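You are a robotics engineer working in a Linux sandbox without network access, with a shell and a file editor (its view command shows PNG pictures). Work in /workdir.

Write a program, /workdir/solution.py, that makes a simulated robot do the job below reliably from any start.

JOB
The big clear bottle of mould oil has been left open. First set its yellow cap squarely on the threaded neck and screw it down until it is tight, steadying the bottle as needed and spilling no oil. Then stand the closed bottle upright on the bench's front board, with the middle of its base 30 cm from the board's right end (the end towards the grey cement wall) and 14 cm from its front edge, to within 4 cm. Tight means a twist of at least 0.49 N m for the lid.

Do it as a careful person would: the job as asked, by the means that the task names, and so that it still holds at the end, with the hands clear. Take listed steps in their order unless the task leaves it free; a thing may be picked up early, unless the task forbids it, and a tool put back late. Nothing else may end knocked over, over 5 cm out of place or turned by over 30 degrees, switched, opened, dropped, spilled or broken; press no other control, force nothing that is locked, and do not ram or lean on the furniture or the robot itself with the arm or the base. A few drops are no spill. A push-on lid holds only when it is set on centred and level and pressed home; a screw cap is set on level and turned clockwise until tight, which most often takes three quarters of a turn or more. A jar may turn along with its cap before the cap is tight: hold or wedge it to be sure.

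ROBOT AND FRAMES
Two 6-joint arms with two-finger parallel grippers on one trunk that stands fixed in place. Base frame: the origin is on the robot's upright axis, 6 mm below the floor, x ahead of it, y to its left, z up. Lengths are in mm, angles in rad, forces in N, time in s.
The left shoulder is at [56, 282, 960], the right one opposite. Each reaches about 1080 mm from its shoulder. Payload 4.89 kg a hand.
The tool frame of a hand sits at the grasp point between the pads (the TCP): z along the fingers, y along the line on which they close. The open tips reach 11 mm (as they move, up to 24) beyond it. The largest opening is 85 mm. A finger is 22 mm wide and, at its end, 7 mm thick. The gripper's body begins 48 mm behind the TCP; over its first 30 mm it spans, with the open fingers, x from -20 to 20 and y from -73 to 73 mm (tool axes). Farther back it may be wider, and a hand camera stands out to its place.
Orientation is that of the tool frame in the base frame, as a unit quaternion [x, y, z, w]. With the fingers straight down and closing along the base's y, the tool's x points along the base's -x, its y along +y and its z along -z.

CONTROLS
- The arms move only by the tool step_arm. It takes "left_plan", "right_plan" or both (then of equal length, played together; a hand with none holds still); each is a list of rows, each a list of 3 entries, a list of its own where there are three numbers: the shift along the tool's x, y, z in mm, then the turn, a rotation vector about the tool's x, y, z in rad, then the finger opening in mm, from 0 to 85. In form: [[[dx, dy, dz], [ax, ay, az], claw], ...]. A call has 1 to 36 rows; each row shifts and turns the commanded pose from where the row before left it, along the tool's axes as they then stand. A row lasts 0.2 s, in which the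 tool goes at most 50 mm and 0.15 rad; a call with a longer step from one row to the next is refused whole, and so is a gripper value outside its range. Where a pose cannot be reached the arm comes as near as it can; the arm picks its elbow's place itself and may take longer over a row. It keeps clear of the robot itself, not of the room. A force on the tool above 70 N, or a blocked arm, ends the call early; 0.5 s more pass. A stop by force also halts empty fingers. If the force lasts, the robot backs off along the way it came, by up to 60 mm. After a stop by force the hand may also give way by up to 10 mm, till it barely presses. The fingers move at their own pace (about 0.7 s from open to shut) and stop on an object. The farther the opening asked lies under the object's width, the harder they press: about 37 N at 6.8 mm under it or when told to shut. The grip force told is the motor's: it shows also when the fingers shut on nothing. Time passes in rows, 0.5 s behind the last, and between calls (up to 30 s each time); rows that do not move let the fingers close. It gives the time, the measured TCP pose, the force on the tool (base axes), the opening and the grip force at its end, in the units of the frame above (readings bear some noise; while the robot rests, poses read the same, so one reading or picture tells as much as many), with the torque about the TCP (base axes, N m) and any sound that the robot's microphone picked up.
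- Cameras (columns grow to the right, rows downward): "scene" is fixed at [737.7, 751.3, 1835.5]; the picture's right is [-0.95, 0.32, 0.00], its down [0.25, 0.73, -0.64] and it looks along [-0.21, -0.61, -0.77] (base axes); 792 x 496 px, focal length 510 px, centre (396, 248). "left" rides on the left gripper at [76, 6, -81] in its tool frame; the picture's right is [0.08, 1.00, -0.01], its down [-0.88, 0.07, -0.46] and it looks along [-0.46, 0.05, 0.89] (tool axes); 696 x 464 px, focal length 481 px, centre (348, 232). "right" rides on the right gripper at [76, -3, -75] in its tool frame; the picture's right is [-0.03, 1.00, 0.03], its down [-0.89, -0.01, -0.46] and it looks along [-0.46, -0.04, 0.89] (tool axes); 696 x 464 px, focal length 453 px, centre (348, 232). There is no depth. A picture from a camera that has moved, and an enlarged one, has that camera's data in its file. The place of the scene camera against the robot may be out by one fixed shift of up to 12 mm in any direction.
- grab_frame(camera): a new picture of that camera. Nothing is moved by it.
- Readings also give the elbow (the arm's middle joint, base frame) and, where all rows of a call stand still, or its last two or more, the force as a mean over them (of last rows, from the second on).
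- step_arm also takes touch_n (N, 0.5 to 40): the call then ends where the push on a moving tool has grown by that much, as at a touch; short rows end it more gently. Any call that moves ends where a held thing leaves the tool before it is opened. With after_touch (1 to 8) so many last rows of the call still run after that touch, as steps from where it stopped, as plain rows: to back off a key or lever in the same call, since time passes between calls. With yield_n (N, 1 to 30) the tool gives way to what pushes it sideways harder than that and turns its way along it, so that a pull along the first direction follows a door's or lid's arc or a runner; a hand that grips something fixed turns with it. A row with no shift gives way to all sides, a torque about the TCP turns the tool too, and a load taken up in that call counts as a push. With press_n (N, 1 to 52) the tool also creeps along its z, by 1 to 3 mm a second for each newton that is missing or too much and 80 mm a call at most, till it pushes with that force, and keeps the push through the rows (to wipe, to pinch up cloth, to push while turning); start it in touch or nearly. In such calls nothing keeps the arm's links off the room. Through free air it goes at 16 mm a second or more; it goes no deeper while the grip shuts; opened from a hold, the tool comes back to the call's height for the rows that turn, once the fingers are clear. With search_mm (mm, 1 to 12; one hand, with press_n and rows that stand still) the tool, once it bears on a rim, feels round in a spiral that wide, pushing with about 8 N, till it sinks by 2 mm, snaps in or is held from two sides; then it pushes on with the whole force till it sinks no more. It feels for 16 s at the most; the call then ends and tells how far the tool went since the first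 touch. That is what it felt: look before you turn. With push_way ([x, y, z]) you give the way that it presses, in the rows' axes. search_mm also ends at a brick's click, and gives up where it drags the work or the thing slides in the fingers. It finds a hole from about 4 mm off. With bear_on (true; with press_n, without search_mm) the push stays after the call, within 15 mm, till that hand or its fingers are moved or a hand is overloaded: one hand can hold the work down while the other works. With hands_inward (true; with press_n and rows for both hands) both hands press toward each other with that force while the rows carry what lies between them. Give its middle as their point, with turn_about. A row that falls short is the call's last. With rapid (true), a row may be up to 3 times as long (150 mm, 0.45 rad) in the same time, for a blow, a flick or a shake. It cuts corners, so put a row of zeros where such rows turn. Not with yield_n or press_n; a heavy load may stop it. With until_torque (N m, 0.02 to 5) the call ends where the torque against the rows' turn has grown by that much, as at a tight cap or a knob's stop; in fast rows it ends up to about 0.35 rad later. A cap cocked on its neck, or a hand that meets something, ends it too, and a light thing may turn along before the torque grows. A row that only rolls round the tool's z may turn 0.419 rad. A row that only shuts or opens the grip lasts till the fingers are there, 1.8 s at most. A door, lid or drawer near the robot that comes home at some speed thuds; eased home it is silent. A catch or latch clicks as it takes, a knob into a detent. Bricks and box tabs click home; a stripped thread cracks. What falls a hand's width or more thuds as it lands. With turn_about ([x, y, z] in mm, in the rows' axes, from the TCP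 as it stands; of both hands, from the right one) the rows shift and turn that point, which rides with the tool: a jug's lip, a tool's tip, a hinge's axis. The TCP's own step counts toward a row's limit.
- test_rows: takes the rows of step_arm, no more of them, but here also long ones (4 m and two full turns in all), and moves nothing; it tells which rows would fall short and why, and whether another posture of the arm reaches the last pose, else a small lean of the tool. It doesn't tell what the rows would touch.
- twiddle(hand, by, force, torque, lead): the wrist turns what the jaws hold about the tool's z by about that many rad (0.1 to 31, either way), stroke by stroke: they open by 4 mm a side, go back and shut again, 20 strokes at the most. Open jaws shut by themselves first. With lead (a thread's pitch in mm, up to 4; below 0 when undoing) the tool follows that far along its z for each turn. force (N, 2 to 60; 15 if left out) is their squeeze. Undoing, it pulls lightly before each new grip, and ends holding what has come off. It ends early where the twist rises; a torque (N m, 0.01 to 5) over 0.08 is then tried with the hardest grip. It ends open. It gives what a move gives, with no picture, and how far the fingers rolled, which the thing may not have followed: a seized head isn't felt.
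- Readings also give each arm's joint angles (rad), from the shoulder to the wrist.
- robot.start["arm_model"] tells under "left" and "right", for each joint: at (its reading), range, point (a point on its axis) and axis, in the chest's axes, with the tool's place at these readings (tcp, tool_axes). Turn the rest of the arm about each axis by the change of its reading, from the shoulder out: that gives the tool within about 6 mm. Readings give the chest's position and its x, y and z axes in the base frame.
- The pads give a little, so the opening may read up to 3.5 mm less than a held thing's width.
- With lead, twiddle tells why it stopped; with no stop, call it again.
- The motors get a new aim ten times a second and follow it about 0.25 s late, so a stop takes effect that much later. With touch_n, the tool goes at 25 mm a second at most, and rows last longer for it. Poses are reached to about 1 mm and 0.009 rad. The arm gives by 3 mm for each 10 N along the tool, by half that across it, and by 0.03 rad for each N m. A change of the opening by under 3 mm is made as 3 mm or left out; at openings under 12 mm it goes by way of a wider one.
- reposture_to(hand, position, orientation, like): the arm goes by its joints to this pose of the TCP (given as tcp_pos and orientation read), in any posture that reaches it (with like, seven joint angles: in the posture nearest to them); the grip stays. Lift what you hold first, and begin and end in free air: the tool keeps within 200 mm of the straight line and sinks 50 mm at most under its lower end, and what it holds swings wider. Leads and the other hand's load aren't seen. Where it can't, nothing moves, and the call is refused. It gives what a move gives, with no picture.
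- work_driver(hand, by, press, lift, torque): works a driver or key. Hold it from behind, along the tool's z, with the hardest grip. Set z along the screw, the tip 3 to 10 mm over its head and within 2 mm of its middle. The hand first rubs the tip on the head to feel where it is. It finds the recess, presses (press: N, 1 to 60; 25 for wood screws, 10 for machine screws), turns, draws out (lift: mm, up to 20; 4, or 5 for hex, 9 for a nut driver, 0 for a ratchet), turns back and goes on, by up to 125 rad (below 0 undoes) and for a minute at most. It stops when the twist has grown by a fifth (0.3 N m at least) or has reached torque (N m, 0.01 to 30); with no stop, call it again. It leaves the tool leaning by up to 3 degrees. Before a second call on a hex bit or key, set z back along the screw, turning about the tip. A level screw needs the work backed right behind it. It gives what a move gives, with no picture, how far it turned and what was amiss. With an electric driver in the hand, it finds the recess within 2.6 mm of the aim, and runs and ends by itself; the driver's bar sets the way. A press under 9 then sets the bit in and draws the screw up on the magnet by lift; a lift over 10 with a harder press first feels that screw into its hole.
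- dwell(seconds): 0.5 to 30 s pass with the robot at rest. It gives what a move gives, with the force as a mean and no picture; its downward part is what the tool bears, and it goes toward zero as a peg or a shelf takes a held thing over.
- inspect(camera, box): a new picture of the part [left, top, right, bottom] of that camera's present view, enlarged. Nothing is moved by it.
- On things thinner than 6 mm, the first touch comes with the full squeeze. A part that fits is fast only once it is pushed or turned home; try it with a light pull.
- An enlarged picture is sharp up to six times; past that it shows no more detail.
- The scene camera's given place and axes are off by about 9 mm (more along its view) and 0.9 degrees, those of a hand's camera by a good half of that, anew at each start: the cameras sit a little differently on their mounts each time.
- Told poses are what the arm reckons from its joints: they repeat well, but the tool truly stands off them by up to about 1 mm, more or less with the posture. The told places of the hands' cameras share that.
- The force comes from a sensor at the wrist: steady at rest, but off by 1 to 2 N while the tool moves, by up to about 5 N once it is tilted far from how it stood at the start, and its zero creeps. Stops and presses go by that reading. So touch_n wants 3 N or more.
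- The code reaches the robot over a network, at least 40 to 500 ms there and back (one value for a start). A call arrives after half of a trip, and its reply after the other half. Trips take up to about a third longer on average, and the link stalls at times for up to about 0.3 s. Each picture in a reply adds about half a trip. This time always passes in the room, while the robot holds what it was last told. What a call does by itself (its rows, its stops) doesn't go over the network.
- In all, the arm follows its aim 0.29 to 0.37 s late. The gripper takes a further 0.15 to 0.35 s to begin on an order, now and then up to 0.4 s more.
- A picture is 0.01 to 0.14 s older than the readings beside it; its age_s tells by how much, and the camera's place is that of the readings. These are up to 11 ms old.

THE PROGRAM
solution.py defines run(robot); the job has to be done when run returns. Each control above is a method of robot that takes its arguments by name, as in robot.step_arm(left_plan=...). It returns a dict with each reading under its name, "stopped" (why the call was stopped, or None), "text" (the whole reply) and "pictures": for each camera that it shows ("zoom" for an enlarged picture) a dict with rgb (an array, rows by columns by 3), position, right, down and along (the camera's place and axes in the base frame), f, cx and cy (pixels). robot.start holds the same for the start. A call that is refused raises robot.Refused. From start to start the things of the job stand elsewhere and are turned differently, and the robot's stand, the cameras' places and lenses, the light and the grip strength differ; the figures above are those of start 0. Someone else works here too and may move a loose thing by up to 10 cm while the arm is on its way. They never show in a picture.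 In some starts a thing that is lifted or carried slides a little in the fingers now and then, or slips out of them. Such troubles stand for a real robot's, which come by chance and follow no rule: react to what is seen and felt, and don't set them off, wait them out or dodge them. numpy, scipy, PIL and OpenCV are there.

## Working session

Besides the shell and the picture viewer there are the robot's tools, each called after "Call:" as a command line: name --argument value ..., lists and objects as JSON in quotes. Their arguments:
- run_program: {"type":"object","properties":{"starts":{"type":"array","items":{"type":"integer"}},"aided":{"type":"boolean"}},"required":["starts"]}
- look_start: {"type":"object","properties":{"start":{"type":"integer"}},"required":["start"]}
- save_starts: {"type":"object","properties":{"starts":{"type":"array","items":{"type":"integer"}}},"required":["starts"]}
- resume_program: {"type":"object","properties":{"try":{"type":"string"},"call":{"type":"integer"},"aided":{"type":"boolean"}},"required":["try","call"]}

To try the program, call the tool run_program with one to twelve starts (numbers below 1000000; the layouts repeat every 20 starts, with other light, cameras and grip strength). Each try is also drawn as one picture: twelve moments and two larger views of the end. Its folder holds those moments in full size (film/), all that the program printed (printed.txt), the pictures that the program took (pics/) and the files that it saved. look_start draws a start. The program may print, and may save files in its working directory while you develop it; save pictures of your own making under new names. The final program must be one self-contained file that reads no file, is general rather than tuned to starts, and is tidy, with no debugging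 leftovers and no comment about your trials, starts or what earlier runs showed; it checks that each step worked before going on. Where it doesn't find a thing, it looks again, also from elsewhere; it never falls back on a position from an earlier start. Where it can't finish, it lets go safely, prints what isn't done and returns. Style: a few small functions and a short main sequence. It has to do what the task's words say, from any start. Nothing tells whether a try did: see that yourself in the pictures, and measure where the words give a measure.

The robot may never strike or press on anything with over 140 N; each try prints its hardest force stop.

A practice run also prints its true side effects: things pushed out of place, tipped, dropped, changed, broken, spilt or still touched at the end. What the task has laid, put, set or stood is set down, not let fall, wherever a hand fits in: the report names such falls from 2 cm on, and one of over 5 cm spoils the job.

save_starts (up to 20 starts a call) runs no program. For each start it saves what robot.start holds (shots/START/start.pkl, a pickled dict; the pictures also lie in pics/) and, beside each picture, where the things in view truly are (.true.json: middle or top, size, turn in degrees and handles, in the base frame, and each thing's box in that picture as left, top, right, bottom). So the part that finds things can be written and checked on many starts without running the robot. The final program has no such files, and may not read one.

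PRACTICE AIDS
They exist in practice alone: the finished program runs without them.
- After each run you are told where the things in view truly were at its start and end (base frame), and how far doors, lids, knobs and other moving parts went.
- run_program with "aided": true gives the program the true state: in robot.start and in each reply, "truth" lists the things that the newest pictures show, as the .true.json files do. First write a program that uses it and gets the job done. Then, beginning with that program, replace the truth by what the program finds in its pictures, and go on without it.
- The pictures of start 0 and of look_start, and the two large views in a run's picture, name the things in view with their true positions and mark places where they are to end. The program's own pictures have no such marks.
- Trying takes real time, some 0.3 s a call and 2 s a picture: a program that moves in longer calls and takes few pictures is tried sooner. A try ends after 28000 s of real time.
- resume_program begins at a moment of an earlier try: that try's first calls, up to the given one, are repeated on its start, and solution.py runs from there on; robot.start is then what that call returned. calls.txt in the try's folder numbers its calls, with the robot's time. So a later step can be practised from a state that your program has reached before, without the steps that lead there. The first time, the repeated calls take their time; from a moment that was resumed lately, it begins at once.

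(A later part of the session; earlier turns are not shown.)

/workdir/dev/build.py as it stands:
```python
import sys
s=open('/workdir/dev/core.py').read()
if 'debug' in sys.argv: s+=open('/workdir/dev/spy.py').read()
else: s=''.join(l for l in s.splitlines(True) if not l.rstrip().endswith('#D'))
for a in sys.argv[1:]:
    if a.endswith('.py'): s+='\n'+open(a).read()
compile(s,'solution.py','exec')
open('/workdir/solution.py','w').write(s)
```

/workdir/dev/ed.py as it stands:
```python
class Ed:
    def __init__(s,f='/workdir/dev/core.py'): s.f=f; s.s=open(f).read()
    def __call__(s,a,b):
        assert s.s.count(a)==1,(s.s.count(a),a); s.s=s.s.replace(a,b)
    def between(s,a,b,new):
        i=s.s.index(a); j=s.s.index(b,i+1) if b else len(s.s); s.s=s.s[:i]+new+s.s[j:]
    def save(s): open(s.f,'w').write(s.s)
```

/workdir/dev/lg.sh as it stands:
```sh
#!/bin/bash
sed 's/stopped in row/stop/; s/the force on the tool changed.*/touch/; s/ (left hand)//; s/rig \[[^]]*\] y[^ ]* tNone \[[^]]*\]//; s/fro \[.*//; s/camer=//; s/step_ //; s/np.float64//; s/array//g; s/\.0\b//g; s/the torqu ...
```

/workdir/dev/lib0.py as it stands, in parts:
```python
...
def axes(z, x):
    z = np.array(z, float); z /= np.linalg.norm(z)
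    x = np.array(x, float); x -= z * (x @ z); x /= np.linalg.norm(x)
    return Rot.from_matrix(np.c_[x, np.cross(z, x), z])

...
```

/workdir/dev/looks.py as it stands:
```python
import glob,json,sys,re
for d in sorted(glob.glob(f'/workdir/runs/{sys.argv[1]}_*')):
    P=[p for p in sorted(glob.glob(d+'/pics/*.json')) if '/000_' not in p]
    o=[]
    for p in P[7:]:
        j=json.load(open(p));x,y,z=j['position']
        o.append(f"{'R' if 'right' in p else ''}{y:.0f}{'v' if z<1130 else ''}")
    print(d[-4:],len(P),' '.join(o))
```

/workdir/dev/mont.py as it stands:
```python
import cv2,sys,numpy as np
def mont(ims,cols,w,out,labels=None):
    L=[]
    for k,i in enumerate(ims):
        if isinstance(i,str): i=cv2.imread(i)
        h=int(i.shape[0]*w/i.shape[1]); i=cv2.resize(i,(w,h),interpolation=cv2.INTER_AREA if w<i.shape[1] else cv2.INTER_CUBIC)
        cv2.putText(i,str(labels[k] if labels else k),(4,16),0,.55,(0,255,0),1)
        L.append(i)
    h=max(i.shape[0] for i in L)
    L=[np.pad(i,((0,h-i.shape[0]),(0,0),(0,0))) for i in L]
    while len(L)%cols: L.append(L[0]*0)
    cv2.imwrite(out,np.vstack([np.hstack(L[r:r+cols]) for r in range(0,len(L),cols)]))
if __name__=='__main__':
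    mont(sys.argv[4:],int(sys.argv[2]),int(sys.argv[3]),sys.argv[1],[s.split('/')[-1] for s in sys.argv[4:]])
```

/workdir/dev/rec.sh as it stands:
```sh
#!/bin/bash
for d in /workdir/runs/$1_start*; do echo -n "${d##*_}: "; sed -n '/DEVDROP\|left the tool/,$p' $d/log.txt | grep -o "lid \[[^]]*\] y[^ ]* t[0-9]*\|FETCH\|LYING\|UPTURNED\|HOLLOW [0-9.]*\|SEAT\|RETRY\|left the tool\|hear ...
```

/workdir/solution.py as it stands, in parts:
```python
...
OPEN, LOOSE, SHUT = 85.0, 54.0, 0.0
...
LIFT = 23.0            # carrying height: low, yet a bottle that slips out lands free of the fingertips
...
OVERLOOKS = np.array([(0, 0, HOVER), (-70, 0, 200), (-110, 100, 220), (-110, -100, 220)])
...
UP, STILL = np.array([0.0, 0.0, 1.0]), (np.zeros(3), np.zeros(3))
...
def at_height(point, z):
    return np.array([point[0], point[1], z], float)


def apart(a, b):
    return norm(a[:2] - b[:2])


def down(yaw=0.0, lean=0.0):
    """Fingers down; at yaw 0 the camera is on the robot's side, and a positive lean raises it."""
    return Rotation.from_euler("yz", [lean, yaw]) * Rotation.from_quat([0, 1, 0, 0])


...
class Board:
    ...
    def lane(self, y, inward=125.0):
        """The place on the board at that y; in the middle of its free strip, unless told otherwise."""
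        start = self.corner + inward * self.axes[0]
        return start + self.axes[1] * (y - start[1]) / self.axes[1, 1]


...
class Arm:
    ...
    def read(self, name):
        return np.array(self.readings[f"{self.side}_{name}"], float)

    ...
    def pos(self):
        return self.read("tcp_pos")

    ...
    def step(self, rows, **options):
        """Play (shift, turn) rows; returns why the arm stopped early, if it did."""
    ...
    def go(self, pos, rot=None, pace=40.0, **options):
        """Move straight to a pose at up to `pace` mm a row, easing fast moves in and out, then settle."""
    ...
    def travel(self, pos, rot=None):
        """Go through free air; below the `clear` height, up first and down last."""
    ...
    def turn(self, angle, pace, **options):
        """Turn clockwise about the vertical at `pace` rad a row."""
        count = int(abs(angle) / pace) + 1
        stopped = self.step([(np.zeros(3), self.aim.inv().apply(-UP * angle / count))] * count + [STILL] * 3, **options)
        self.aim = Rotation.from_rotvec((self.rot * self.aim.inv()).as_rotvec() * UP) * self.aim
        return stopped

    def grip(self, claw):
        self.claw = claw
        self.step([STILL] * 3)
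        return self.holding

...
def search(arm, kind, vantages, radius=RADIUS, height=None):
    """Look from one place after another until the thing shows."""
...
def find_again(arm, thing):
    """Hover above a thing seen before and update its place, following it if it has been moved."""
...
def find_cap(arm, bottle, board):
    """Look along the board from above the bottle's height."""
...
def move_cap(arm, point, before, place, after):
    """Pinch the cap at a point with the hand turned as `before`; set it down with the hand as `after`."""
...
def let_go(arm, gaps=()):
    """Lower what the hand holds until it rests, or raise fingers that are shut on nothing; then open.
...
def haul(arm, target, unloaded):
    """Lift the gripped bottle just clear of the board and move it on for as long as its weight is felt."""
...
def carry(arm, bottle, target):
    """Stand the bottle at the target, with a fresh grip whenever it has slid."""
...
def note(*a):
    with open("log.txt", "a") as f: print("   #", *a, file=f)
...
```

```bash
cd /workdir && python3 - <<'E'
import sys; sys.path.insert(0,'dev')
from ed import Ed
e=Ed()
e.between('def let_go(arm):','def haul(','''def let_go(arm, gaps=()):
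    """Lower what the hand holds until it rests, or raise fingers that are shut on nothing; then open.

    The fingers pause at each of the `gaps` first, so that a tall thing settles between them.
    """
    width = float(arm.read("grip_width"))
    if arm.holding:
        arm.go(arm.pos - 400 * UP, pace=1, touch_n=4)
        for gap in gaps:
            arm.grip(min(width + gap, OPEN))
    elif width < 10:
        arm.go(arm.pos + 20 * UP, pace=4)
    arm.grip(OPEN)


''')
e('''            haul(arm, target, unloaded)
        let_go(arm)
''','''            haul(arm, target, unloaded)
        let_go(arm, gaps=(4, 12, 26))
''')
e('''    start = arm.pos + 16 * UP
''','''    start = arm.pos + LIFT * UP
''')
e('''RADIUS = 19.8 ''','''LIFT = 23.0            # carrying height: low, yet a bottle that slips out lands free of the fingertips
RADIUS = 19.8 ''')
e('''    arm.grip(OPEN)
    bottle.kind = "closed"
''','''    arm.grip(OPEN)
    arm.turn(arm.roll, 0.3)
    bottle.kind = "closed"
''')
e('''    if arm.grip(SHUT):
        arm.go(arm.pos + 30 * UP, pace=10)
''','''    taken = arm.grip(SHUT)
    if taken:
        arm.go(arm.pos + 30 * UP, pace=10)
''')
e('''    arm.go(arm.pos + 60 * UP, pace=15)
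''','''    arm.go(arm.pos + 60 * UP, pace=15)
    return taken
''')
e('''    A cap beside the bottle is fetched with the hand slanted away from the bottle. One that lies the wrong
    way is tipped over, a quarter turn at a time.
    """
''','''    A cap beside the bottle is fetched with the hand slanted away from the bottle; failing that, the bottle
    makes way. A cap that lies the wrong way is tipped over, a quarter turn at a time.
    """
    hemmed_in = False
''')
e('''        if cap.pos[1] > bottle.pos[1] - 60:
            carry(arm, bottle, board.lane(0))
''','''        if hemmed_in or cap.pos[1] > bottle.pos[1] - 60:
            carry(arm, bottle, board.lane(-120))
''')
e('''            move_cap(arm, cap.pos + 7 * UP, slant, place, slant)
''','''            hemmed_in = not move_cap(arm, cap.pos + 7 * UP, slant, place, slant)
''')
e.save()
E
cat > dev/x_drop2.py <<'E'
_bring = bring_cap
_state = {"n": 0}
def bring_cap(arm, bottle, board):
    _state["n"] += 1
    if _state["n"] > 1:
        return _bring(arm, bottle, board)
    B = {(718,483):"hem",(633,377):"hem",(541,522):"hem",(676,410):"left",(724,431):"side",(592,595):"high"}
    mode = B[min(B, key=lambda b: apart(np.array(b), bottle.pos))]
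    z = arm.pos[2]
    if mode == "hem":
        let_go(arm); arm.go(arm.pos + 60 * UP)
        cap = find_cap(arm, bottle, board); find_again(arm, cap)
        slant = down(0.3, 0.9)
        arm.travel(cap.pos + 7 * UP - 90 * slant.apply(UP), slant)
        arm.go(cap.pos + 7 * UP - 14 * slant.apply(UP), pace=4, touch_n=5); arm.grip(SHUT)
        arm.go(arm.pos + 8 * UP)
        arm.go(at_height(board.lane(bottle.pos[1] - 225, 185), arm.pos[2]), pace=5, touch_n=5)
        arm.go(arm.pos + 80 * board.axes[0], pace=2, touch_n=3)
        arm.go(arm.pos - 2 * board.axes[0])
        let_go(arm); arm.go(arm.pos - 80 * board.axes[1] + 80 * UP)
    else:
        arm.go(at_height(arm.pos, z + 110))
        if mode == "left":
            arm.travel(at_height(board.lane(bottle.pos[1] + 170), arm.clear))
            arm.go(at_height(arm.pos, z + 110))
        elif mode == "side":
            arm.go(at_height(board.lane(bottle.pos[1] - 110), z + 65), down(1.57, 1.3))
            arm.go(arm.pos - 70 * UP, pace=2, touch_n=4)
        else:
            arm.go(at_height(board.lane(bottle.pos[1] - 170, 200), z + 110)); arm.go(arm.pos + 90 * UP)
        arm.grip(OPEN); arm.step([STILL] * 8)
    arm.go(at_height(arm.pos, arm.clear)); arm.go(arm.pos, down()); arm.grip(SHUT)
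    note("DEVDROP", mode); print(mode)
E
python3 dev/build.py && cp solution.py dev/final_v5.py && awk 'length>120' solution.py; python3 dev/build.py debug dev/x_drop2.py
```

```text
(no output)
```

Call:
run_program --starts '[9,8,19,4,11,1]' --aided true

```text
start 9: the program ran to its end; ended at 595 s after 221 calls; force stops 0; side effects: none; picture: runs/055_start9/film.png
truly, at the start (base frame, mm): oil bottle middle [718.0, 483.0, 926.0], turned 178.0 degrees; right of the front board top [656.0, -478.0, 777.0], turned -94.0 degrees
truly, at the end (base frame, mm): oil bottle middle [662.0, -440.0, 926.0], turned 166.0 degrees; right of the front board top [656.0, -478.0, 777.0], turned -94.0 degrees; lid middle [662.0, -440.0, 1068.0], turned 161.0 degrees
hem
The cap is tight and the bottle stands at its place.

start 8: the program ran to its end; ended at 521 s after 205 calls; force stops 0; side effects: none; picture: runs/055_start8/film.png
truly, at the start (base frame, mm): oil bottle middle [633.0, 377.0, 962.0], turned 69.0 degrees; right of the front board top [662.0, -479.0, 809.0], turned -90.0 degrees
truly, at the end (base frame, mm): oil bottle middle [661.0, -449.0, 962.0], turned 49.0 degrees; right of the front board top [662.0, -479.0, 809.0], turned -90.0 degrees; lid middle [661.0, -449.0, 1108.0], turned 168.0 degrees
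hem
The cap is tight and the bottle stands at its place.

start 19: the program ran to its end; ended at 635 s after 242 calls; force stops 0; side effects: none; picture: runs/055_start19/film.png
truly, at the start (base frame, mm): oil bottle middle [541.0, 522.0, 924.0], turned -65.0 degrees; right of the front board top [697.0, -368.0, 774.0], turned -85.0 degrees
truly, at the end (base frame, mm): oil bottle middle [694.0, -330.0, 924.0], turned -68.0 degrees; right of the front board top [697.0, -368.0, 774.0], turned -85.0 degrees; lid middle [694.0, -330.0, 1067.0], turned -175.0 degrees
hem
The cap is tight and the bottle stands at its place.

start 4: the program ran to its end; ended at 621 s after 215 calls; force stops 0; side effects: none; picture: runs/055_start4/film.png
truly, at the start (base frame, mm): oil bottle middle [676.0, 410.0, 921.0], turned 138.0 degrees; right of the front board top [603.0, -424.0, 772.0], turned -93.0 degrees
truly, at the end (base frame, mm): oil bottle middle [609.0, -384.0, 921.0], turned 63.0 degrees; right of the front board top [603.0, -424.0, 772.0], turned -93.0 degrees; lid middle [609.0, -384.0, 1063.0], turned 103.0 degrees
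left
The cap is tight and the bottle stands at its place.

start 11: the program ran to its end; ended at 792 s after 408 calls; force stops 0; side effects: none; picture: runs/055_start11/film.png
truly, at the start (base frame, mm): oil bottle middle [724.0, 431.0, 957.0], turned 63.0 degrees; right of the front board top [625.0, -539.0, 805.0], turned -97.0 degrees
truly, at the end (base frame, mm): oil bottle middle [659.0, -120.0, 957.0], turned 62.0 degrees; right of the front board top [625.0, -539.0, 805.0], turned -97.0 degrees; lid middle [700.0, 240.0, 816.0], turned -100.0 degrees; front cornice mould middle [900.0, 88.0, 821.0], turned -97.0 degrees; back cornice mould middle [1059.0, 69.0, 821.0], turned -97.0 degrees
side
Not done: the cap is not tight and the bottle is not at its place, because the cap could not be set on the neck.

start 1: the program ran to its end; ended at 911 s after 342 calls; force stops 0; side effects: none; picture: runs/055_start1/film.png
truly, at the start (base frame, mm): oil bottle middle [592.0, 595.0, 959.0], turned -174.0 degrees; right of the front board top [647.0, -399.0, 809.0], turned -86.0 degrees
truly, at the end (base frame, mm): oil bottle middle [639.0, -368.0, 959.0], turned -80.0 degrees; right of the front board top [647.0, -399.0, 809.0], turned -86.0 degrees; lid middle [639.0, -368.0, 1102.0], turned -83.0 degrees
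high
The cap is tight and the bottle stands at its place.
```

```bash
cd /workdir && cp dev/final_v5.py solution.py; r=$(ls runs | tail -1 | cut -c1-3); echo $r; python3 dev/sm.py $r; bash dev/rec.sh $r | cut -c1-420
```

```text
055
1: seat -9.5 lip [ 0.3  0.  13. ] tw 0.85 load 2.4 low [0.5, -0.1, -0.2] RETRYx3 FETCHx3 LYINGx1 UPTURNEDx1 left the toolx5 heardx3 goalerr 8 maxtilt 0 lid ('639,-368,1102.0', '0') | high
The cap is tight 
4: seat 1.5,-10.5 lip [ 0.7  0.  22.7] tw 0.89 load 3.1 low [] RETRYx1 heardx1 goalerr 4 maxtilt 0 lid ('609,-384,1063.0', '0') | left
The cap is tight 
8: seat -10.8 lip [-0.4  0.  22.6] tw 0.81 load 3.3 low [] RETRYx1 out of reachx4 goalerr 1 maxtilt 0 lid ('661,-449,1108.0', '0') | hem
The cap is tight a
9: seat -10.5 lip [ 0.4  0.  23.8] tw 0.86 load 3.3 low [] RETRYx1 FETCHx1 out of reachx8 goalerr 1 maxtilt 0 lid ('662,-440,1068.0', '0') | hem
The cap is tight a
11: seat  tw  load 2.5 low [] RETRYx5 FETCHx1 LYINGx1 UPTURNEDx1 out of reachx119 goalerr 390 maxtilt 0 lid ('665,-83,1178.0', '1') |  the cap could not be set on the neck.
19: seat 1.4,1.5,1.4,1.9,1.5,-14.3 lip [-0.4  0.  16. ] tw 0.82 load 2.8 low [-0.3] RETRYx1 left the toolx1 out of reachx2 goalerr 4 maxtilt 0 lid ('694,-330,1067.0', '0') | hem
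The cap is tight a
start1: [668,452,819] t0 RETRY FETCH [592,232,819] t0 HOLLOW 1.02 [592,232,819] t0 heard: thud left the tool [569,345,819] t0 RETRY FETCH [591,235,819] t0 HOLLOW 1.02 [591,235,819] t0 heard: thud left the tool [645,418,819] t180 RETRY FETCH [592,235,819] t180 HOLLOW 1.56 UPTURNED [591,244,829] t90 LYING [620,228,819] t0 HOLLOW 1.03 [620,228,819] t0 [591,594,1193] t1 SEAT [592,595,1103] t0 left the tool [590,513,1103]
start11: [835,291,816] t180 RETRY FETCH out of reach [835,291,816] t180 out of reach [835,291,816] t180 out of reach [835,291,816] t180 HOLLOW 2.17 UPTURNED out of reach [695,238,825] t90 out of reach [695,238,825] t90 LYING out of reach [717,236,816] t0 out of reach [717,236,816] t0 HOLLOW 1.07 [717,236,816] t0 out of reach [681,-56,1179] t1 out of reach [673,-70,1179] t1 out of reach [667,-78,1179] t1 out of reach 
start19: RETRY [748,289,784] t0 HOLLOW 1.03 [748,289,784] t0 [541,523,1155] t0 SEAT [554,526,1155] t0 SEAT [553,527,1155] t0 SEAT [554,526,1155] t0 SEAT [552,526,1154] t0 SEAT [555,526,1155] t0 SEAT [554,527,1067] t0 left the tool [576,417,1067] t0 [652,0,1067] t0 [694,-330,1067] t0 
start4: [642,580,782] t0 RETRY [642,580,782] t0 HOLLOW 1.04 [642,580,782] t0 [602,-120,1146] t0 SEAT [602,-121,1145] t0 SEAT [603,-121,1063] t0 [613,1,1063] t0 [612,0,1063] t0 [609,-384,1063] t0 
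start8: RETRY [746,141,820] t0 HOLLOW 1.06 [746,141,820] t0 [633,377,1191] t0 SEAT [637,390,1109] t0 [635,0,1109] t0 [634,-3,1108] t0 [661,-449,1108] t0 
start9: [748,254,787] t0 RETRY [748,254,787] t0 FETCH out of reach [689,123,787] t0 HOLLOW 1.04 [689,123,787] t0 [717,483,1151] t0 [720,521,1151] t0 SEAT [720,521,1068] t0 [678,1,1068] t0 [680,0,1068] t0 [662,-440,1068] t0 
```

```bash
cd /workdir && bash dev/lg.sh 055_start11 150 | grep -A14 "lid \[681,-56" | head -22; echo ...; grep "calib" runs/055_start19/log.txt | cut -c1-200; bash dev/lg.sh 055_start19 150 | sed -n '/lid \[541,523,1155/,$p' | grep "grab_\|SEAT\|lean\|ring" | head -30
```

```text
193 grab_ left oil [659,-120,957] y62 t0 [805,1108]  lid [681,-56,1179] y-100 t1 [1168,1190]
   # cands [('ring', ([ 658.6, -120.1, 1086.2]), '', (0.96))]
194 l t407.9 n4 [680.6,-55.1,1192.3] z[ 0.02 -0.02] q0.47 F[0.6,-0.3,1.4] T0 w39.6/30.9  left hand out of reach,approached as far as the arm can: row 
195 l t408.8 n6 [677,-63.1,1191.5] z[ 0.02 -0.02] q0.49 F[0.5,0.1,1.2] T0 w39.6/31.4  left hand out of reach,approached as far as the arm can: row 1 (
196 l t409.6 n6 [673.1,-69.5,1190.8] z[ 0.02 -0.02] q0.50 F[-0.4,0.1,0.7] T0.02 w39.6/31.3  left hand out of reach,approached as far as the arm can: r
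197 grab_ left oil [659,-120,957] y62 t0 [805,1108]  lid [673,-70,1179] y-100 t1 [1168,1190]
   # cands [('ring', ([ 658.1, -120.3, 1086.7]), '', (0.92))]
198 l t410.9 n4 [672.6,-68.8,1192.2] z[ 0.02 -0.02] q0.50 F[-0.2,-0.3,1.5] T0.01 w39.6/32  left hand out of reach,approached as far as the arm can: ro
199 l t411.7 n6 [669,-74.6,1191.5] z[ 0.02 -0.01] q0.52 F[0.5,-0.5,1] T0 w39.6/31.4  left hand out of reach,approached as far as the arm can: row 1 (r
200 l t412.6 n5 [667.4,-77.6,1191.4] z[ 0.02 -0.01] q0.52 F[0.1,-0.4,1] T0.02 w39.6/31.1  left hand out of reach,approached as far as the arm can: row
201 grab_ left oil [659,-120,957] y62 t0 [805,1108]  lid [667,-78,1179] y-100 t1 [1168,1190]
   # cands [('ring', ([ 658.6, -119.9, 1086. ]), '', (0.95))]
202 l t413.9 n4 [666.3,-77.2,1191.3] z[ 0.02 -0.01] q0.52 F[0.2,-0.2,1.2] T0.01 w39.6/31.8  left hand out of reach,approached as far as the arm can: r
203 l t414.8 n5 [664.4,-80.6,1190.6] z[ 0.02 -0.01] q0.52 F[0.9,0,1.1] T0 w39.6/31.2  left hand out of reach,approached as far as the arm can: row 1 (
204 l t415.7 n5 [663.8,-83.3,1190.8] z[ 0.02 -0.01] q0.52 F[0.6,0,1.4] T0.01 w39.6/31.7  left hand out of reach,approached as far as the arm can: row 
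...
   # calib [-2.6 -5.7 -0.   3.7  1.3  0.9] [ 541.6  522.2 1052.    20.1] [0.11 0.29 0.16 0.21]
   # calib [-2.9 -6.  -0.   3.9  2.8 -1.1] [656.7 161.4 782.9  20.2] [0.24 0.33 0.17 0.21 0.33 0.38 0.27 0.42]
   # calib [-3.2 -5.9 -0.6  4.5  2.6 -1.7] [656.7 161.4 784.1  20.1] [0.23 0.33 0.18 0.23 0.32 0.39 0.28 0.44 0.37]
   # calib [-3.5 -5.9 -0.6  4.5  3.2 -1.7] [748.7 289.1 784.5  20.1] [0.31 0.37 0.19 0.24 0.27 0.36 0.3  0.43 0.39 0.34 0.32 0.28 0.39]
   # calib [-3.6 -6.  -0.6  3.   3.1  0.4] [748.7 289.2 784.8  20. ] [0.34 0.32 0.17 0.24 0.28 0.31 0.34 0.51 0.48 0.34 0.41 0.3  0.42 0.46]
   # calib [-1.  -2.2  3.8  0.7 -0.   0.7] [ 652.6    0.  1053.1   19.4] [0.29 0.33 0.25 0.35]
99 grab_ left oil [553,526,924] y-55 t0 [774,1074]  lid [541,523,1155] y-78 t0 [1145,1165]
   # cands [('ring', ([ 553.2,  526.6, 1052.6]), '', (1))]
   # lean [-0.1  0. ] 0.77 0.79 [-0.2  0.3 -6.8]
   # SEAT [0 0] lip [ 0.2  0.  16.6] at [ 0.6 -0.4  1.4]
105 grab_ left oil [553,526,924] y-55 t0 [774,1074]  lid [554,526,1155] y-78 t0 [1144,1165]
   # cands [('ring', ([ 553.1,  526.8, 1053.1]), '', (0.99))]
   # lean [ 0.4 -1.6] 0.85 0.77 [ 0.1  0.4 -6.7]
   # SEAT [0 0] lip [-0.1  0.  16.4] at [0.1 0.5 1.5]
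111 grab_ left oil [553,526,924] y-55 t0 [774,1074]  lid [553,527,1155] y-78 t0 [1144,1165]
   # cands [('ring', ([ 553. ,  526.6, 1053. ]), '', (1))]
   # lean [ 1.9 -1.2] 0.81 0.75 [ 0.1  0.1 -6.7]
   # SEAT [0.9 0. ] lip [-0.1  0.  16.5] at [-0.1 -0.   1.4]
117 grab_ left oil [553,526,924] y-55 t0 [774,1074]  lid [554,526,1155] y-78 t0 [1144,1165]
   # cands [('ring', ([ 553.3,  526.5, 1052.9]), '', (1))]
   # lean [ 0.3 -0.9] 0.78 0.77 [ 0.2 -0.1 -6.6]
   # SEAT [-0.9  0. ] lip [-0.2  0.  16.3] at [-0.9 -0.1  1.9]
123 grab_ left oil [553,526,924] y-55 t0 [774,1074]  lid [552,526,1154] y-78 t0 [1144,1164]
   # cands [('ring', ([ 553.3,  526.6, 1052.9]), '', (0.99))]
   # lean [0.6 0.6] 0.82 0.77 [ 0.5  0.1 -6.7]
   # SEAT [1.8 0. ] lip [-0.5  0.  16.5] at [ 0.2 -0.7  1.5]
129 grab_ left oil [553,526,924] y-55 t0 [774,1074]  lid [555,526,1155] y-78 t0 [1145,1165]
   # cands [('ring', ([ 553.3,  526.3, 1053.1]), '', (0.99))]
   # lean [0.  0.4] 0.77 0.76 [ 0.5 -0.3 -6.3]
   # SEAT [-1.8  0. ] lip [-0.4  0.  16. ] at [  0.7   0.5 -14.3]
151 grab_ left oil [554,527,924] y-60 t0 [774,1074]  lid [554,527,1067] y-150 t0 [1057,1078]
152 grab_ left oil [554,527,924] y-60 t0 [774,1074]  lid [554,527,1067] y-150 t0 [1057,1078]
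162 grab_ left oil [576,417,924] y-63 t0 [774,1074]  lid [576,417,1067] y-153 t0 [1057,1078]
182 grab_ left oil [652,0,924] y-63 t0 [774,1074]  lid [652,0,1067] y-153 t0 [1057,1078]
183 grab_ left oil [652,0,924] y-63 t0 [774,1074]  lid [652,0,1067] y-153 t0 [1057,1078]
208 grab_ right oil [652,0,924] y-67 t0 [774,1074]  lid [652,0,1067] y-175 t0 [1057,1077]
```

```bash
cd /workdir && python3 - <<'E'
import sys; sys.path.insert(0,'dev')
from ed import Ed
e=Ed()
e('board.lane(-120)','board.lane(-60)')
e('''    for _ in range(4):
        seen = search(''','''    for slack in 25, 25, 45, 65:
        seen = search(''')
e('''        if norm(thing.pos + OVERLOOKS[0] - arm.pos) < 25:''','''        if norm(thing.pos + OVERLOOKS[0] - arm.pos) < slack:''')
e.save()
E
python3 dev/build.py && cp solution.py dev/final_v5.py && python3 dev/build.py debug; grep -B1 DEVDROP runs/055_start11/log.txt | cut -c1-100; grep -A1 -m1 RETRY runs/055_start11/log.txt | cut -c1-100
```

```text
47 step_ l t107.0 n3 [708.3,207.5,1194.3] z[-0.01 -0.  ] q0.12 F[-0.3,0,1.0] T0.0 w0.0/25.0  
   # DEVDROP side
   # RETRY CAP
51 step_ l t114.0 n3 [723.9,431.4,1196.8] z[0. 0.] q-0.22 F[-0.1,-0.4,0.7] T-0.01 w85.2/0.1  
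```

Call:
resume_program --try "055_start11" --call 51 --aided true

```text
start 11: the program ran to its end; ended at 673 s after 216 calls; force stops 0; side effects: none; picture: runs/056_start11/film.png
truly, at the start (base frame, mm): oil bottle middle [724.0, 431.0, 957.0], turned 63.0 degrees; right of the front board top [625.0, -539.0, 805.0], turned -97.0 degrees
truly, at the end (base frame, mm): oil bottle middle [629.0, -501.0, 957.0], turned 85.0 degrees; right of the front board top [625.0, -539.0, 805.0], turned -97.0 degrees; lid middle [629.0, -501.0, 1101.0], turned 115.0 degrees
The cap is tight and the bottle stands at its place.
```

```bash
cd /workdir && cp dev/final_v5.py solution.py; python3 dev/sm.py 056; awk 'length>120' solution.py; grep -n "note(\|truth\|Spy\|#D\|open(" solution.py; diff dev/final_v3.py solution.py
```

```text
11: seat -9.7 lip [-0.   0.  23.3] tw 0.85 load 3.0 low [] FETCHx1 LYINGx1 UPTURNEDx1 out of reachx7 goalerr 8 maxtilt 0 lid ('629,-501,1101.0', '0') | The cap is tight and t
21a22
> LIFT = 23.0            # carrying height: low, yet a bottle that slips out lands free of the fingertips
381c382
<     for _ in range(4):
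---
>     for slack in 25, 25, 45, 65:
384c385
<         if norm(thing.pos + OVERLOOKS[0] - arm.pos) < 25:
---
>         if norm(thing.pos + OVERLOOKS[0] - arm.pos) < slack:
445c446,447
<     if arm.grip(SHUT):
---
>     taken = arm.grip(SHUT)
>     if taken:
449a452
>     return taken
455,456c458,459
<     A cap beside the bottle is fetched with the hand slanted away from the bottle. One that lies the wrong
<     way is tipped over, a quarter turn at a time.
---
>     A cap beside the bottle is fetched with the hand slanted away from the bottle; failing that, the bottle
>     makes way. A cap that lies the wrong way is tipped over, a quarter turn at a time.
457a461
>     hemmed_in = False
460,461c464,465
<         if cap.pos[1] > bottle.pos[1] - 60:
<             carry(arm, bottle, board.lane(0))
---
>         if hemmed_in or cap.pos[1] > bottle.pos[1] - 60:
>             carry(arm, bottle, board.lane(-60))
466c470
<             move_cap(arm, cap.pos + 7 * UP, slant, place, slant)
---
>             hemmed_in = not move_cap(arm, cap.pos + 7 * UP, slant, place, slant)
562a567
>     arm.turn(arm.roll, 0.3)
588,589c593,598
< def let_go(arm):
<     """Lower what the hand holds until it rests, or raise fingers that are shut on nothing; then open."""
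---
> def let_go(arm, gaps=()):
>     """Lower what the hand holds until it rests, or raise fingers that are shut on nothing; then open.
> 
>     The fingers pause at each of the `gaps` first, so that a tall thing settles between them.
>     """
>     width = float(arm.read("grip_width"))
592c601,603
<     elif arm.read("grip_width") < 10:
---
>         for gap in gaps:
>             arm.grip(min(width + gap, OPEN))
>     elif width < 10:
599c610
<     start = arm.pos + 16 * UP
---
>     start = arm.pos + LIFT * UP
615c626
<         let_go(arm)
---
>         let_go(arm, gaps=(4, 12, 26))
```

Call:
run_program --starts '[6010,6011,6012,6013,6014,6015,6016,6017,6018,6019]'

```text
start 6010: the program ran to its end; ended at 474 s after 185 calls; force stops 0; side effects: none; picture: runs/057_start6010/film.png
truly, at the start (base frame, mm): oil bottle middle [649.0, 494.0, 945.0], turned -63.0 degrees; right of the front board top [670.0, -388.0, 794.0], turned -88.0 degrees
truly, at the end (base frame, mm): oil bottle middle [668.0, -357.0, 945.0], turned -153.0 degrees; right of the front board top [670.0, -388.0, 794.0], turned -88.0 degrees; lid middle [668.0, -357.0, 1090.0], turned 177.0 degrees
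The cap is tight and the bottle stands at its place.

start 6011: the program ran to its end; ended at 437 s after 154 calls; force stops 0; side effects: none; picture: runs/057_start6011/film.png
truly, at the start (base frame, mm): oil bottle middle [724.0, 431.0, 957.0], turned 63.0 degrees; right of the front board top [625.0, -539.0, 805.0], turned -97.0 degrees
truly, at the end (base frame, mm): oil bottle middle [632.0, -502.0, 957.0], turned 130.0 degrees; right of the front board top [625.0, -539.0, 805.0], turned -97.0 degrees; lid middle [632.0, -502.0, 1101.0], turned 157.0 degrees
The cap is tight and the bottle stands at its place.

start 6012: the program ran to its end; ended at 404 s after 160 calls; force stops 0; side effects: none; picture: runs/057_start6012/film.png
truly, at the start (base frame, mm): oil bottle middle [623.0, 456.0, 950.0], turned 42.0 degrees; right of the front board top [606.0, -428.0, 805.0], turned -89.0 degrees
truly, at the end (base frame, mm): oil bottle middle [604.0, -399.0, 950.0], turned 87.0 degrees; right of the front board top [606.0, -428.0, 805.0], turned -89.0 degrees; lid middle [604.0, -399.0, 1089.0], turned -179.0 degrees
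The cap is tight and the bottle stands at its place.

start 6013: the program ran to its end; ended at 667 s after 232 calls; force stops 0; side effects: none; picture: runs/057_start6013/film.png
truly, at the start (base frame, mm): oil bottle middle [530.0, 510.0, 922.0], turned -5.0 degrees; right of the front board top [658.0, -396.0, 777.0], turned -85.0 degrees
truly, at the end (base frame, mm): oil bottle middle [664.0, -361.0, 922.0], turned -5.0 degrees; right of the front board top [658.0, -396.0, 777.0], turned -85.0 degrees; lid middle [664.0, -361.0, 1062.0], turned -110.0 degrees
The cap is tight and the bottle stands at its place.

start 6014: the program ran to its end; ended at 389 s after 150 calls; force stops 0; side effects: none; picture: runs/057_start6014/film.png
truly, at the start (base frame, mm): oil bottle middle [661.0, 452.0, 967.0], turned 121.0 degrees; right of the front board top [573.0, -462.0, 822.0], turned -94.0 degrees
truly, at the end (base frame, mm): oil bottle middle [572.0, -434.0, 967.0], turned 128.0 degrees; right of the front board top [573.0, -462.0, 822.0], turned -94.0 degrees; lid middle [572.0, -434.0, 1105.0], turned 152.0 degrees
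The cap is tight and the bottle stands at its place.

start 6015: the program ran to its end; ended at 408 s after 159 calls; force stops 0; side effects: none; picture: runs/057_start6015/film.png
truly, at the start (base frame, mm): oil bottle middle [614.0, 496.0, 926.0], turned -32.0 degrees; right of the front board top [685.0, -417.0, 776.0], turned -84.0 degrees
truly, at the end (base frame, mm): oil bottle middle [683.0, -380.0, 926.0], turned -49.0 degrees; right of the front board top [685.0, -417.0, 776.0], turned -84.0 degrees; lid middle [683.0, -380.0, 1069.0], turned 170.0 degrees
The cap is tight and the bottle stands at its place.

start 6016: the program ran to its end; ended at 472 s after 172 calls; force stops 0; side effects: none; picture: runs/057_start6016/film.png
truly, at the start (base frame, mm): oil bottle middle [589.0, 622.0, 972.0], turned 168.0 degrees; right of the front board top [650.0, -384.0, 815.0], turned -84.0 degrees
truly, at the end (base frame, mm): oil bottle middle [644.0, -358.0, 972.0], turned 162.0 degrees; right of the front board top [650.0, -384.0, 815.0], turned -84.0 degrees; lid middle [644.0, -358.0, 1122.0], turned -168.0 degrees
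The cap is tight and the bottle stands at its place.

start 6017: the program ran to its end; ended at 600 s after 231 calls; force stops 0; side effects: none; picture: runs/057_start6017/film.png
truly, at the start (base frame, mm): oil bottle middle [528.0, 489.0, 972.0], turned -9.0 degrees; right of the front board top [706.0, -383.0, 815.0], turned -83.0 degrees
truly, at the end (base frame, mm): oil bottle middle [697.0, -358.0, 972.0], turned -19.0 degrees; right of the front board top [706.0, -383.0, 815.0], turned -83.0 degrees; lid middle [697.0, -358.0, 1121.0], turned -172.0 degrees
The cap is tight and the bottle stands at its place.

start 6018: the program ran to its end; ended at 568 s after 212 calls; force stops 0; side effects: none; picture: runs/057_start6018/film.png
truly, at the start (base frame, mm): oil bottle middle [554.0, 471.0, 929.0], turned 39.0 degrees; right of the front board top [679.0, -367.0, 779.0], turned -85.0 degrees
truly, at the end (base frame, mm): oil bottle middle [680.0, -329.0, 929.0], turned 26.0 degrees; right of the front board top [679.0, -367.0, 779.0], turned -85.0 degrees; lid middle [680.0, -329.0, 1072.0], turned -173.0 degrees
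The cap is tight and the bottle stands at its place.

start 6019: the program ran to its end; ended at 429 s after 157 calls; force stops 0; side effects: none; picture: runs/057_start6019/film.png
truly, at the start (base frame, mm): oil bottle middle [541.0, 522.0, 924.0], turned -65.0 degrees; right of the front board top [697.0, -368.0, 774.0], turned -85.0 degrees
truly, at the end (base frame, mm): oil bottle middle [695.0, -332.0, 924.0], turned -78.0 degrees; right of the front board top [697.0, -368.0, 774.0], turned -85.0 degrees; lid middle [695.0, -332.0, 1067.0], turned -179.0 degrees
The cap is tight and the bottle stands at its place.
```

Call:
run_program --starts '[7000,7001,7002,7003,7004,7005,7006,7007,7008,7009]'

```text
start 7000: the program ran to its end; ended at 416 s after 160 calls; force stops 0; side effects: none; picture: runs/058_start7000/film.png
truly, at the start (base frame, mm): oil bottle middle [658.0, 486.0, 954.0], turned -85.0 degrees; right of the front board top [667.0, -445.0, 806.0], turned -87.0 degrees
truly, at the end (base frame, mm): oil bottle middle [663.0, -409.0, 954.0], turned -141.0 degrees; right of the front board top [667.0, -445.0, 806.0], turned -87.0 degrees; lid middle [663.0, -409.0, 1095.0], turned 171.0 degrees
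The cap is tight and the bottle stands at its place.

start 7001: the program ran to its end; ended at 403 s after 154 calls; force stops 0; side effects: none; picture: runs/058_start7001/film.png
truly, at the start (base frame, mm): oil bottle middle [592.0, 595.0, 959.0], turned -174.0 degrees; right of the front board top [647.0, -399.0, 809.0], turned -86.0 degrees
truly, at the end (base frame, mm): oil bottle middle [639.0, -375.0, 959.0], turned -85.0 degrees; right of the front board top [647.0, -399.0, 809.0], turned -86.0 degrees; lid middle [639.0, -375.0, 1102.0], turned -180.0 degrees
The cap is tight and the bottle stands at its place.

start 7002: the program ran to its end; ended at 416 s after 158 calls; force stops 0; side effects: none; picture: runs/058_start7002/film.png
truly, at the start (base frame, mm): oil bottle middle [598.0, 549.0, 939.0], turned -64.0 degrees; right of the front board top [680.0, -407.0, 793.0], turned -89.0 degrees
truly, at the end (base frame, mm): oil bottle middle [680.0, -376.0, 939.0], turned 9.0 degrees; right of the front board top [680.0, -407.0, 793.0], turned -89.0 degrees; lid middle [680.0, -376.0, 1079.0], turned 179.0 degrees
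The cap is tight and the bottle stands at its place.

start 7003: the program ran to its end; ended at 433 s after 162 calls; force stops 0; side effects: none; picture: runs/058_start7003/film.png
truly, at the start (base frame, mm): oil bottle middle [689.0, 474.0, 943.0], turned 11.0 degrees; right of the front board top [591.0, -470.0, 790.0], turned -96.0 degrees
truly, at the end (base frame, mm): oil bottle middle [600.0, -434.0, 943.0], turned -17.0 degrees; lid middle [600.0, -434.0, 1089.0], turned 151.0 degrees
The cap is tight and the bottle stands at its place.

start 7004: the program ran to its end; ended at 710 s after 238 calls; force stops 0; side effects: none; picture: runs/058_start7004/film.png
truly, at the start (base frame, mm): oil bottle middle [676.0, 410.0, 921.0], turned 138.0 degrees; right of the front board top [603.0, -424.0, 772.0], turned -93.0 degrees
truly, at the end (base frame, mm): oil bottle middle [606.0, -382.0, 921.0], turned 114.0 degrees; right of the front board top [603.0, -424.0, 772.0], turned -93.0 degrees; lid middle [606.0, -382.0, 1063.0], turned 130.0 degrees
The cap is tight and the bottle stands at its place.

start 7005: the program ran to its end; ended at 421 s after 153 calls; force stops 0; side effects: none; picture: runs/058_start7005/film.png
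truly, at the start (base frame, mm): oil bottle middle [652.0, 428.0, 937.0], turned -119.0 degrees; right of the front board top [587.0, -511.0, 792.0], turned -96.0 degrees
truly, at the end (base frame, mm): oil bottle middle [595.0, -474.0, 937.0], turned -172.0 degrees; right of the front board top [587.0, -511.0, 792.0], turned -96.0 degrees; lid middle [595.0, -474.0, 1076.0], turned 153.0 degrees
The cap is tight and the bottle stands at its place.

start 7006: the program ran to its end; ended at 471 s after 185 calls; force stops 0; side effects: none; picture: runs/058_start7006/film.png
truly, at the start (base frame, mm): oil bottle middle [662.0, 469.0, 926.0], turned -117.0 degrees; right of the front board top [676.0, -361.0, 785.0], turned -87.0 degrees
truly, at the end (base frame, mm): oil bottle middle [675.0, -322.0, 926.0], turned 146.0 degrees; right of the front board top [676.0, -361.0, 785.0], turned -87.0 degrees; lid middle [675.0, -322.0, 1061.0], turned 167.0 degrees
The cap is tight and the bottle stands at its place.

start 7007: the program ran to its end; ended at 467 s after 155 calls; force stops 0; side effects: none; picture: runs/058_start7007/film.png
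truly, at the start (base frame, mm): oil bottle middle [557.0, 563.0, 943.0], turned 122.0 degrees; right of the front board top [658.0, -344.0, 791.0], turned -84.0 degrees
truly, at the end (base frame, mm): oil bottle middle [654.0, -313.0, 943.0], turned 146.0 degrees; right of the front board top [658.0, -344.0, 791.0], turned -84.0 degrees; lid middle [654.0, -313.0, 1088.0], turned -171.0 degrees
The cap is tight and the bottle stands at its place.

start 7008: the program ran to its end; ended at 434 s after 168 calls; force stops 0; side effects: none; picture: runs/058_start7008/film.png
truly, at the start (base frame, mm): oil bottle middle [633.0, 377.0, 962.0], turned 69.0 degrees; right of the front board top [662.0, -479.0, 809.0], turned -90.0 degrees
truly, at the end (base frame, mm): oil bottle middle [663.0, -458.0, 962.0], turned 41.0 degrees; right of the front board top [662.0, -479.0, 809.0], turned -90.0 degrees; lid middle [663.0, -458.0, 1108.0], turned 169.0 degrees
The cap is tight and the bottle stands at its place.

start 7009: the program ran to its end; ended at 400 s after 154 calls; force stops 0; side effects: none; picture: runs/058_start7009/film.png
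truly, at the start (base frame, mm): oil bottle middle [718.0, 483.0, 926.0], turned 178.0 degrees; right of the front board top [656.0, -478.0, 777.0], turned -94.0 degrees
truly, at the end (base frame, mm): oil bottle middle [662.0, -437.0, 926.0], turned 155.0 degrees; right of the front board top [656.0, -478.0, 777.0], turned -94.0 degrees; lid middle [662.0, -437.0, 1068.0], turned 151.0 degrees
The cap is tight and the bottle stands at its place.
```

```bash
cd /workdir && cmp solution.py runs/058_start7009/solution.py && cmp solution.py dev/final_v5.py && echo same; python3 dev/looks.py 057; python3 dev/looks.py 058; cd dev && python3 - <<'E'
import glob,cv2,re,numpy as np
from mont import mont
D=sorted(glob.glob('/workdir/runs/05[78]_*'))
mont([cv2.imread(d+'/film.png')[600:,:640] for d in D],5,390,'a.png',[d[-4:] for d in D])
end={10:(668,-357),11:(632,-502),12:(604,-399),13:(664,-361),14:(572,-434),15:(683,-380),16:(644,-358),17:(697,-358),18:(680,-329),19:(695,-332),0:(663,-409),1:(639,-375),2:(680,-376),3:(600,-434),4:(606,-382),5:(595,-474),6:(675,-322),7:(654,-313),8:(663,-458),9:(662,-437)}
G={}
for f in sorted(glob.glob('/workdir/runs/0[12]*/log.txt')):
    R=re.findall(r'rig \[(.*?)\] y(\S+) tNone \[(.*?),',open(f).read())
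    if R:
        a=np.radians(float(R[0][1])+90);k=float(R[0][2])/400;u=np.array([np.cos(a),np.sin(a)]);v=np.array([-u[1],u[0]])
        G[int(re.search(r'start(\d+)',f)[1])%20]=np.array(R[0][0].split(','),float)[:2]+u*140*(1-k)+v*(300-270*k)
print({k:int(round(np.linalg.norm(G[k]-end[k]))) for k in end})
E
```

```text
same
6010 35 99 162v 162v 81v 237v 162v 162v 498 99 160v 160v 79v 235v 160v 160v 498 497 497 3 3 R5 R10 R-76 R88 R11 R-535 R6 R-353
6011 27 110 12v 13v -64v 96v 13v 13v 428 429 429 -1 -1 R5 R2 R-85 R74 R1 R-532 R4 R-495
6012 28 94 138v 137v 56v 223v 136v 136v 454 452 452 429 -5 -5 R2 R4 R-85 R84 R4 R-536 R0 R-399
6013 41 R-544 96 158v 157v 77v 230v 158v 157v 517 97 97 157v 98 164v 96 166v 164v 83v 236v 164v 165v 517 517 517 5 5 R-4 R-7 R-85 R76 R-6 R-543 R-3 R-364
6014 27 112 104v 106v 16v 185v 105v 105v 458 458 458 3 3 R-4 R-7 R-82 R73 R-5 R-542 R-5 R-436
6015 27 92 113v 114v 30v 191v 114v 113v 500 500 500 2 2 R4 R2 R-84 R81 R2 R-536 R2 R-376
6016 29 91 188v 186v 103v 267v 186v 186v 625 624 624 624 2 2 R-8 R-9 R-86 R82 R-8 R-545 R-9 R-87 R-365
6017 44 87 172v 171v 95v 250v 171v 170v 488 87 197v 195v 119v 274v 196v 196v 488 87 88 129v 128v 51v 206v 127v 129v 488 487 487 -1 -1 R-2 R0 R-77 R83 R1 R-543 R-1 R-359
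6018 39 92 173v 174v 87v 257v 172v 173v 472 473 472 92 163v 164v 79v 247v 164v 163v 473 473 473 474 441 1 -1 R-2 R-4 R-81 R74 R-4 R-540 R-2 R-330
6019 28 R-540 88 160v 159v 82v 238v 159v 158v 521 520 520 -1 -1 R-0 R-4 R-85 R78 R-4 R-539 R-0 R-330
7000 28 94 114v 113v 37v 192v 114v 114v 486 486 486 488 0 0 R4 R10 R-71 R85 R11 R-535 R6 R-403
7001 27 88 167v 167v 87v 257v 167v 167v 589 590 590 -6 -6 R-2 R2 R-81 R89 R3 R-541 R-2 R-374
7002 27 98 149v 150v 64v 232v 149v 149v 551 550 550 0 4 R6 R6 R-78 R79 R5 R-534 R4 R-369
7003 28 112 75v 77v -10v 158v 76v 76v 477 476 476 476 2 2 R-4 R-12 R-87 R71 R-11 R-544 R-6 R-440
7004 47 99 110v 112v 40v 192v 112v 112v 405 100 152v 100 46v 99 32v 34v -38v 114v 33v 34v 403 101 36v 36v -35v 118v 37v 36v 404 404 404 -5 -5 R-4 R-6 R-86 R76 R-6 R-541 R-5 R-388
7005 27 110 43v 42v -42v 126v 41v 40v 429 428 428 0 0 R-0 R-2 R-81 R82 R1 R-540 R-0 R-475
7006 35 92 178v 179v 102v 260v 178v 178v 466 92 174v 176v 98v 256v 174v 175v 466 466 466 -2 -2 R3 R1 R-80 R75 R0 R-537 R4 R-320
7007 27 92 215v 215v 134v 290v 214v 215v 565 565 565 2 5 R-1 R2 R-77 R85 R1 R-543 R-2 R-316
7008 28 99 64v 64v -13v 142v 64v 64v 377 377 377 -0 -0 R-4 R-6 R-87 R85 R-6 R-545 R-6 R-456 R-455
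7009 27 109 52v 51v -35v 134v 53v 53v 486 486 486 3 11 R12 R8 R-82 R89 R8 R-534 R10 R-433
{10: 1, 11: 8, 12: 4, 13: 6, 14: 3, 15: 2, 16: 3, 17: 4, 18: 2, 19: 2, 0: 6, 1: 4, 2: 1, 3: 9, 4: 6, 5: 9, 6: 3, 7: 1, 8: 9, 9: 4}
```

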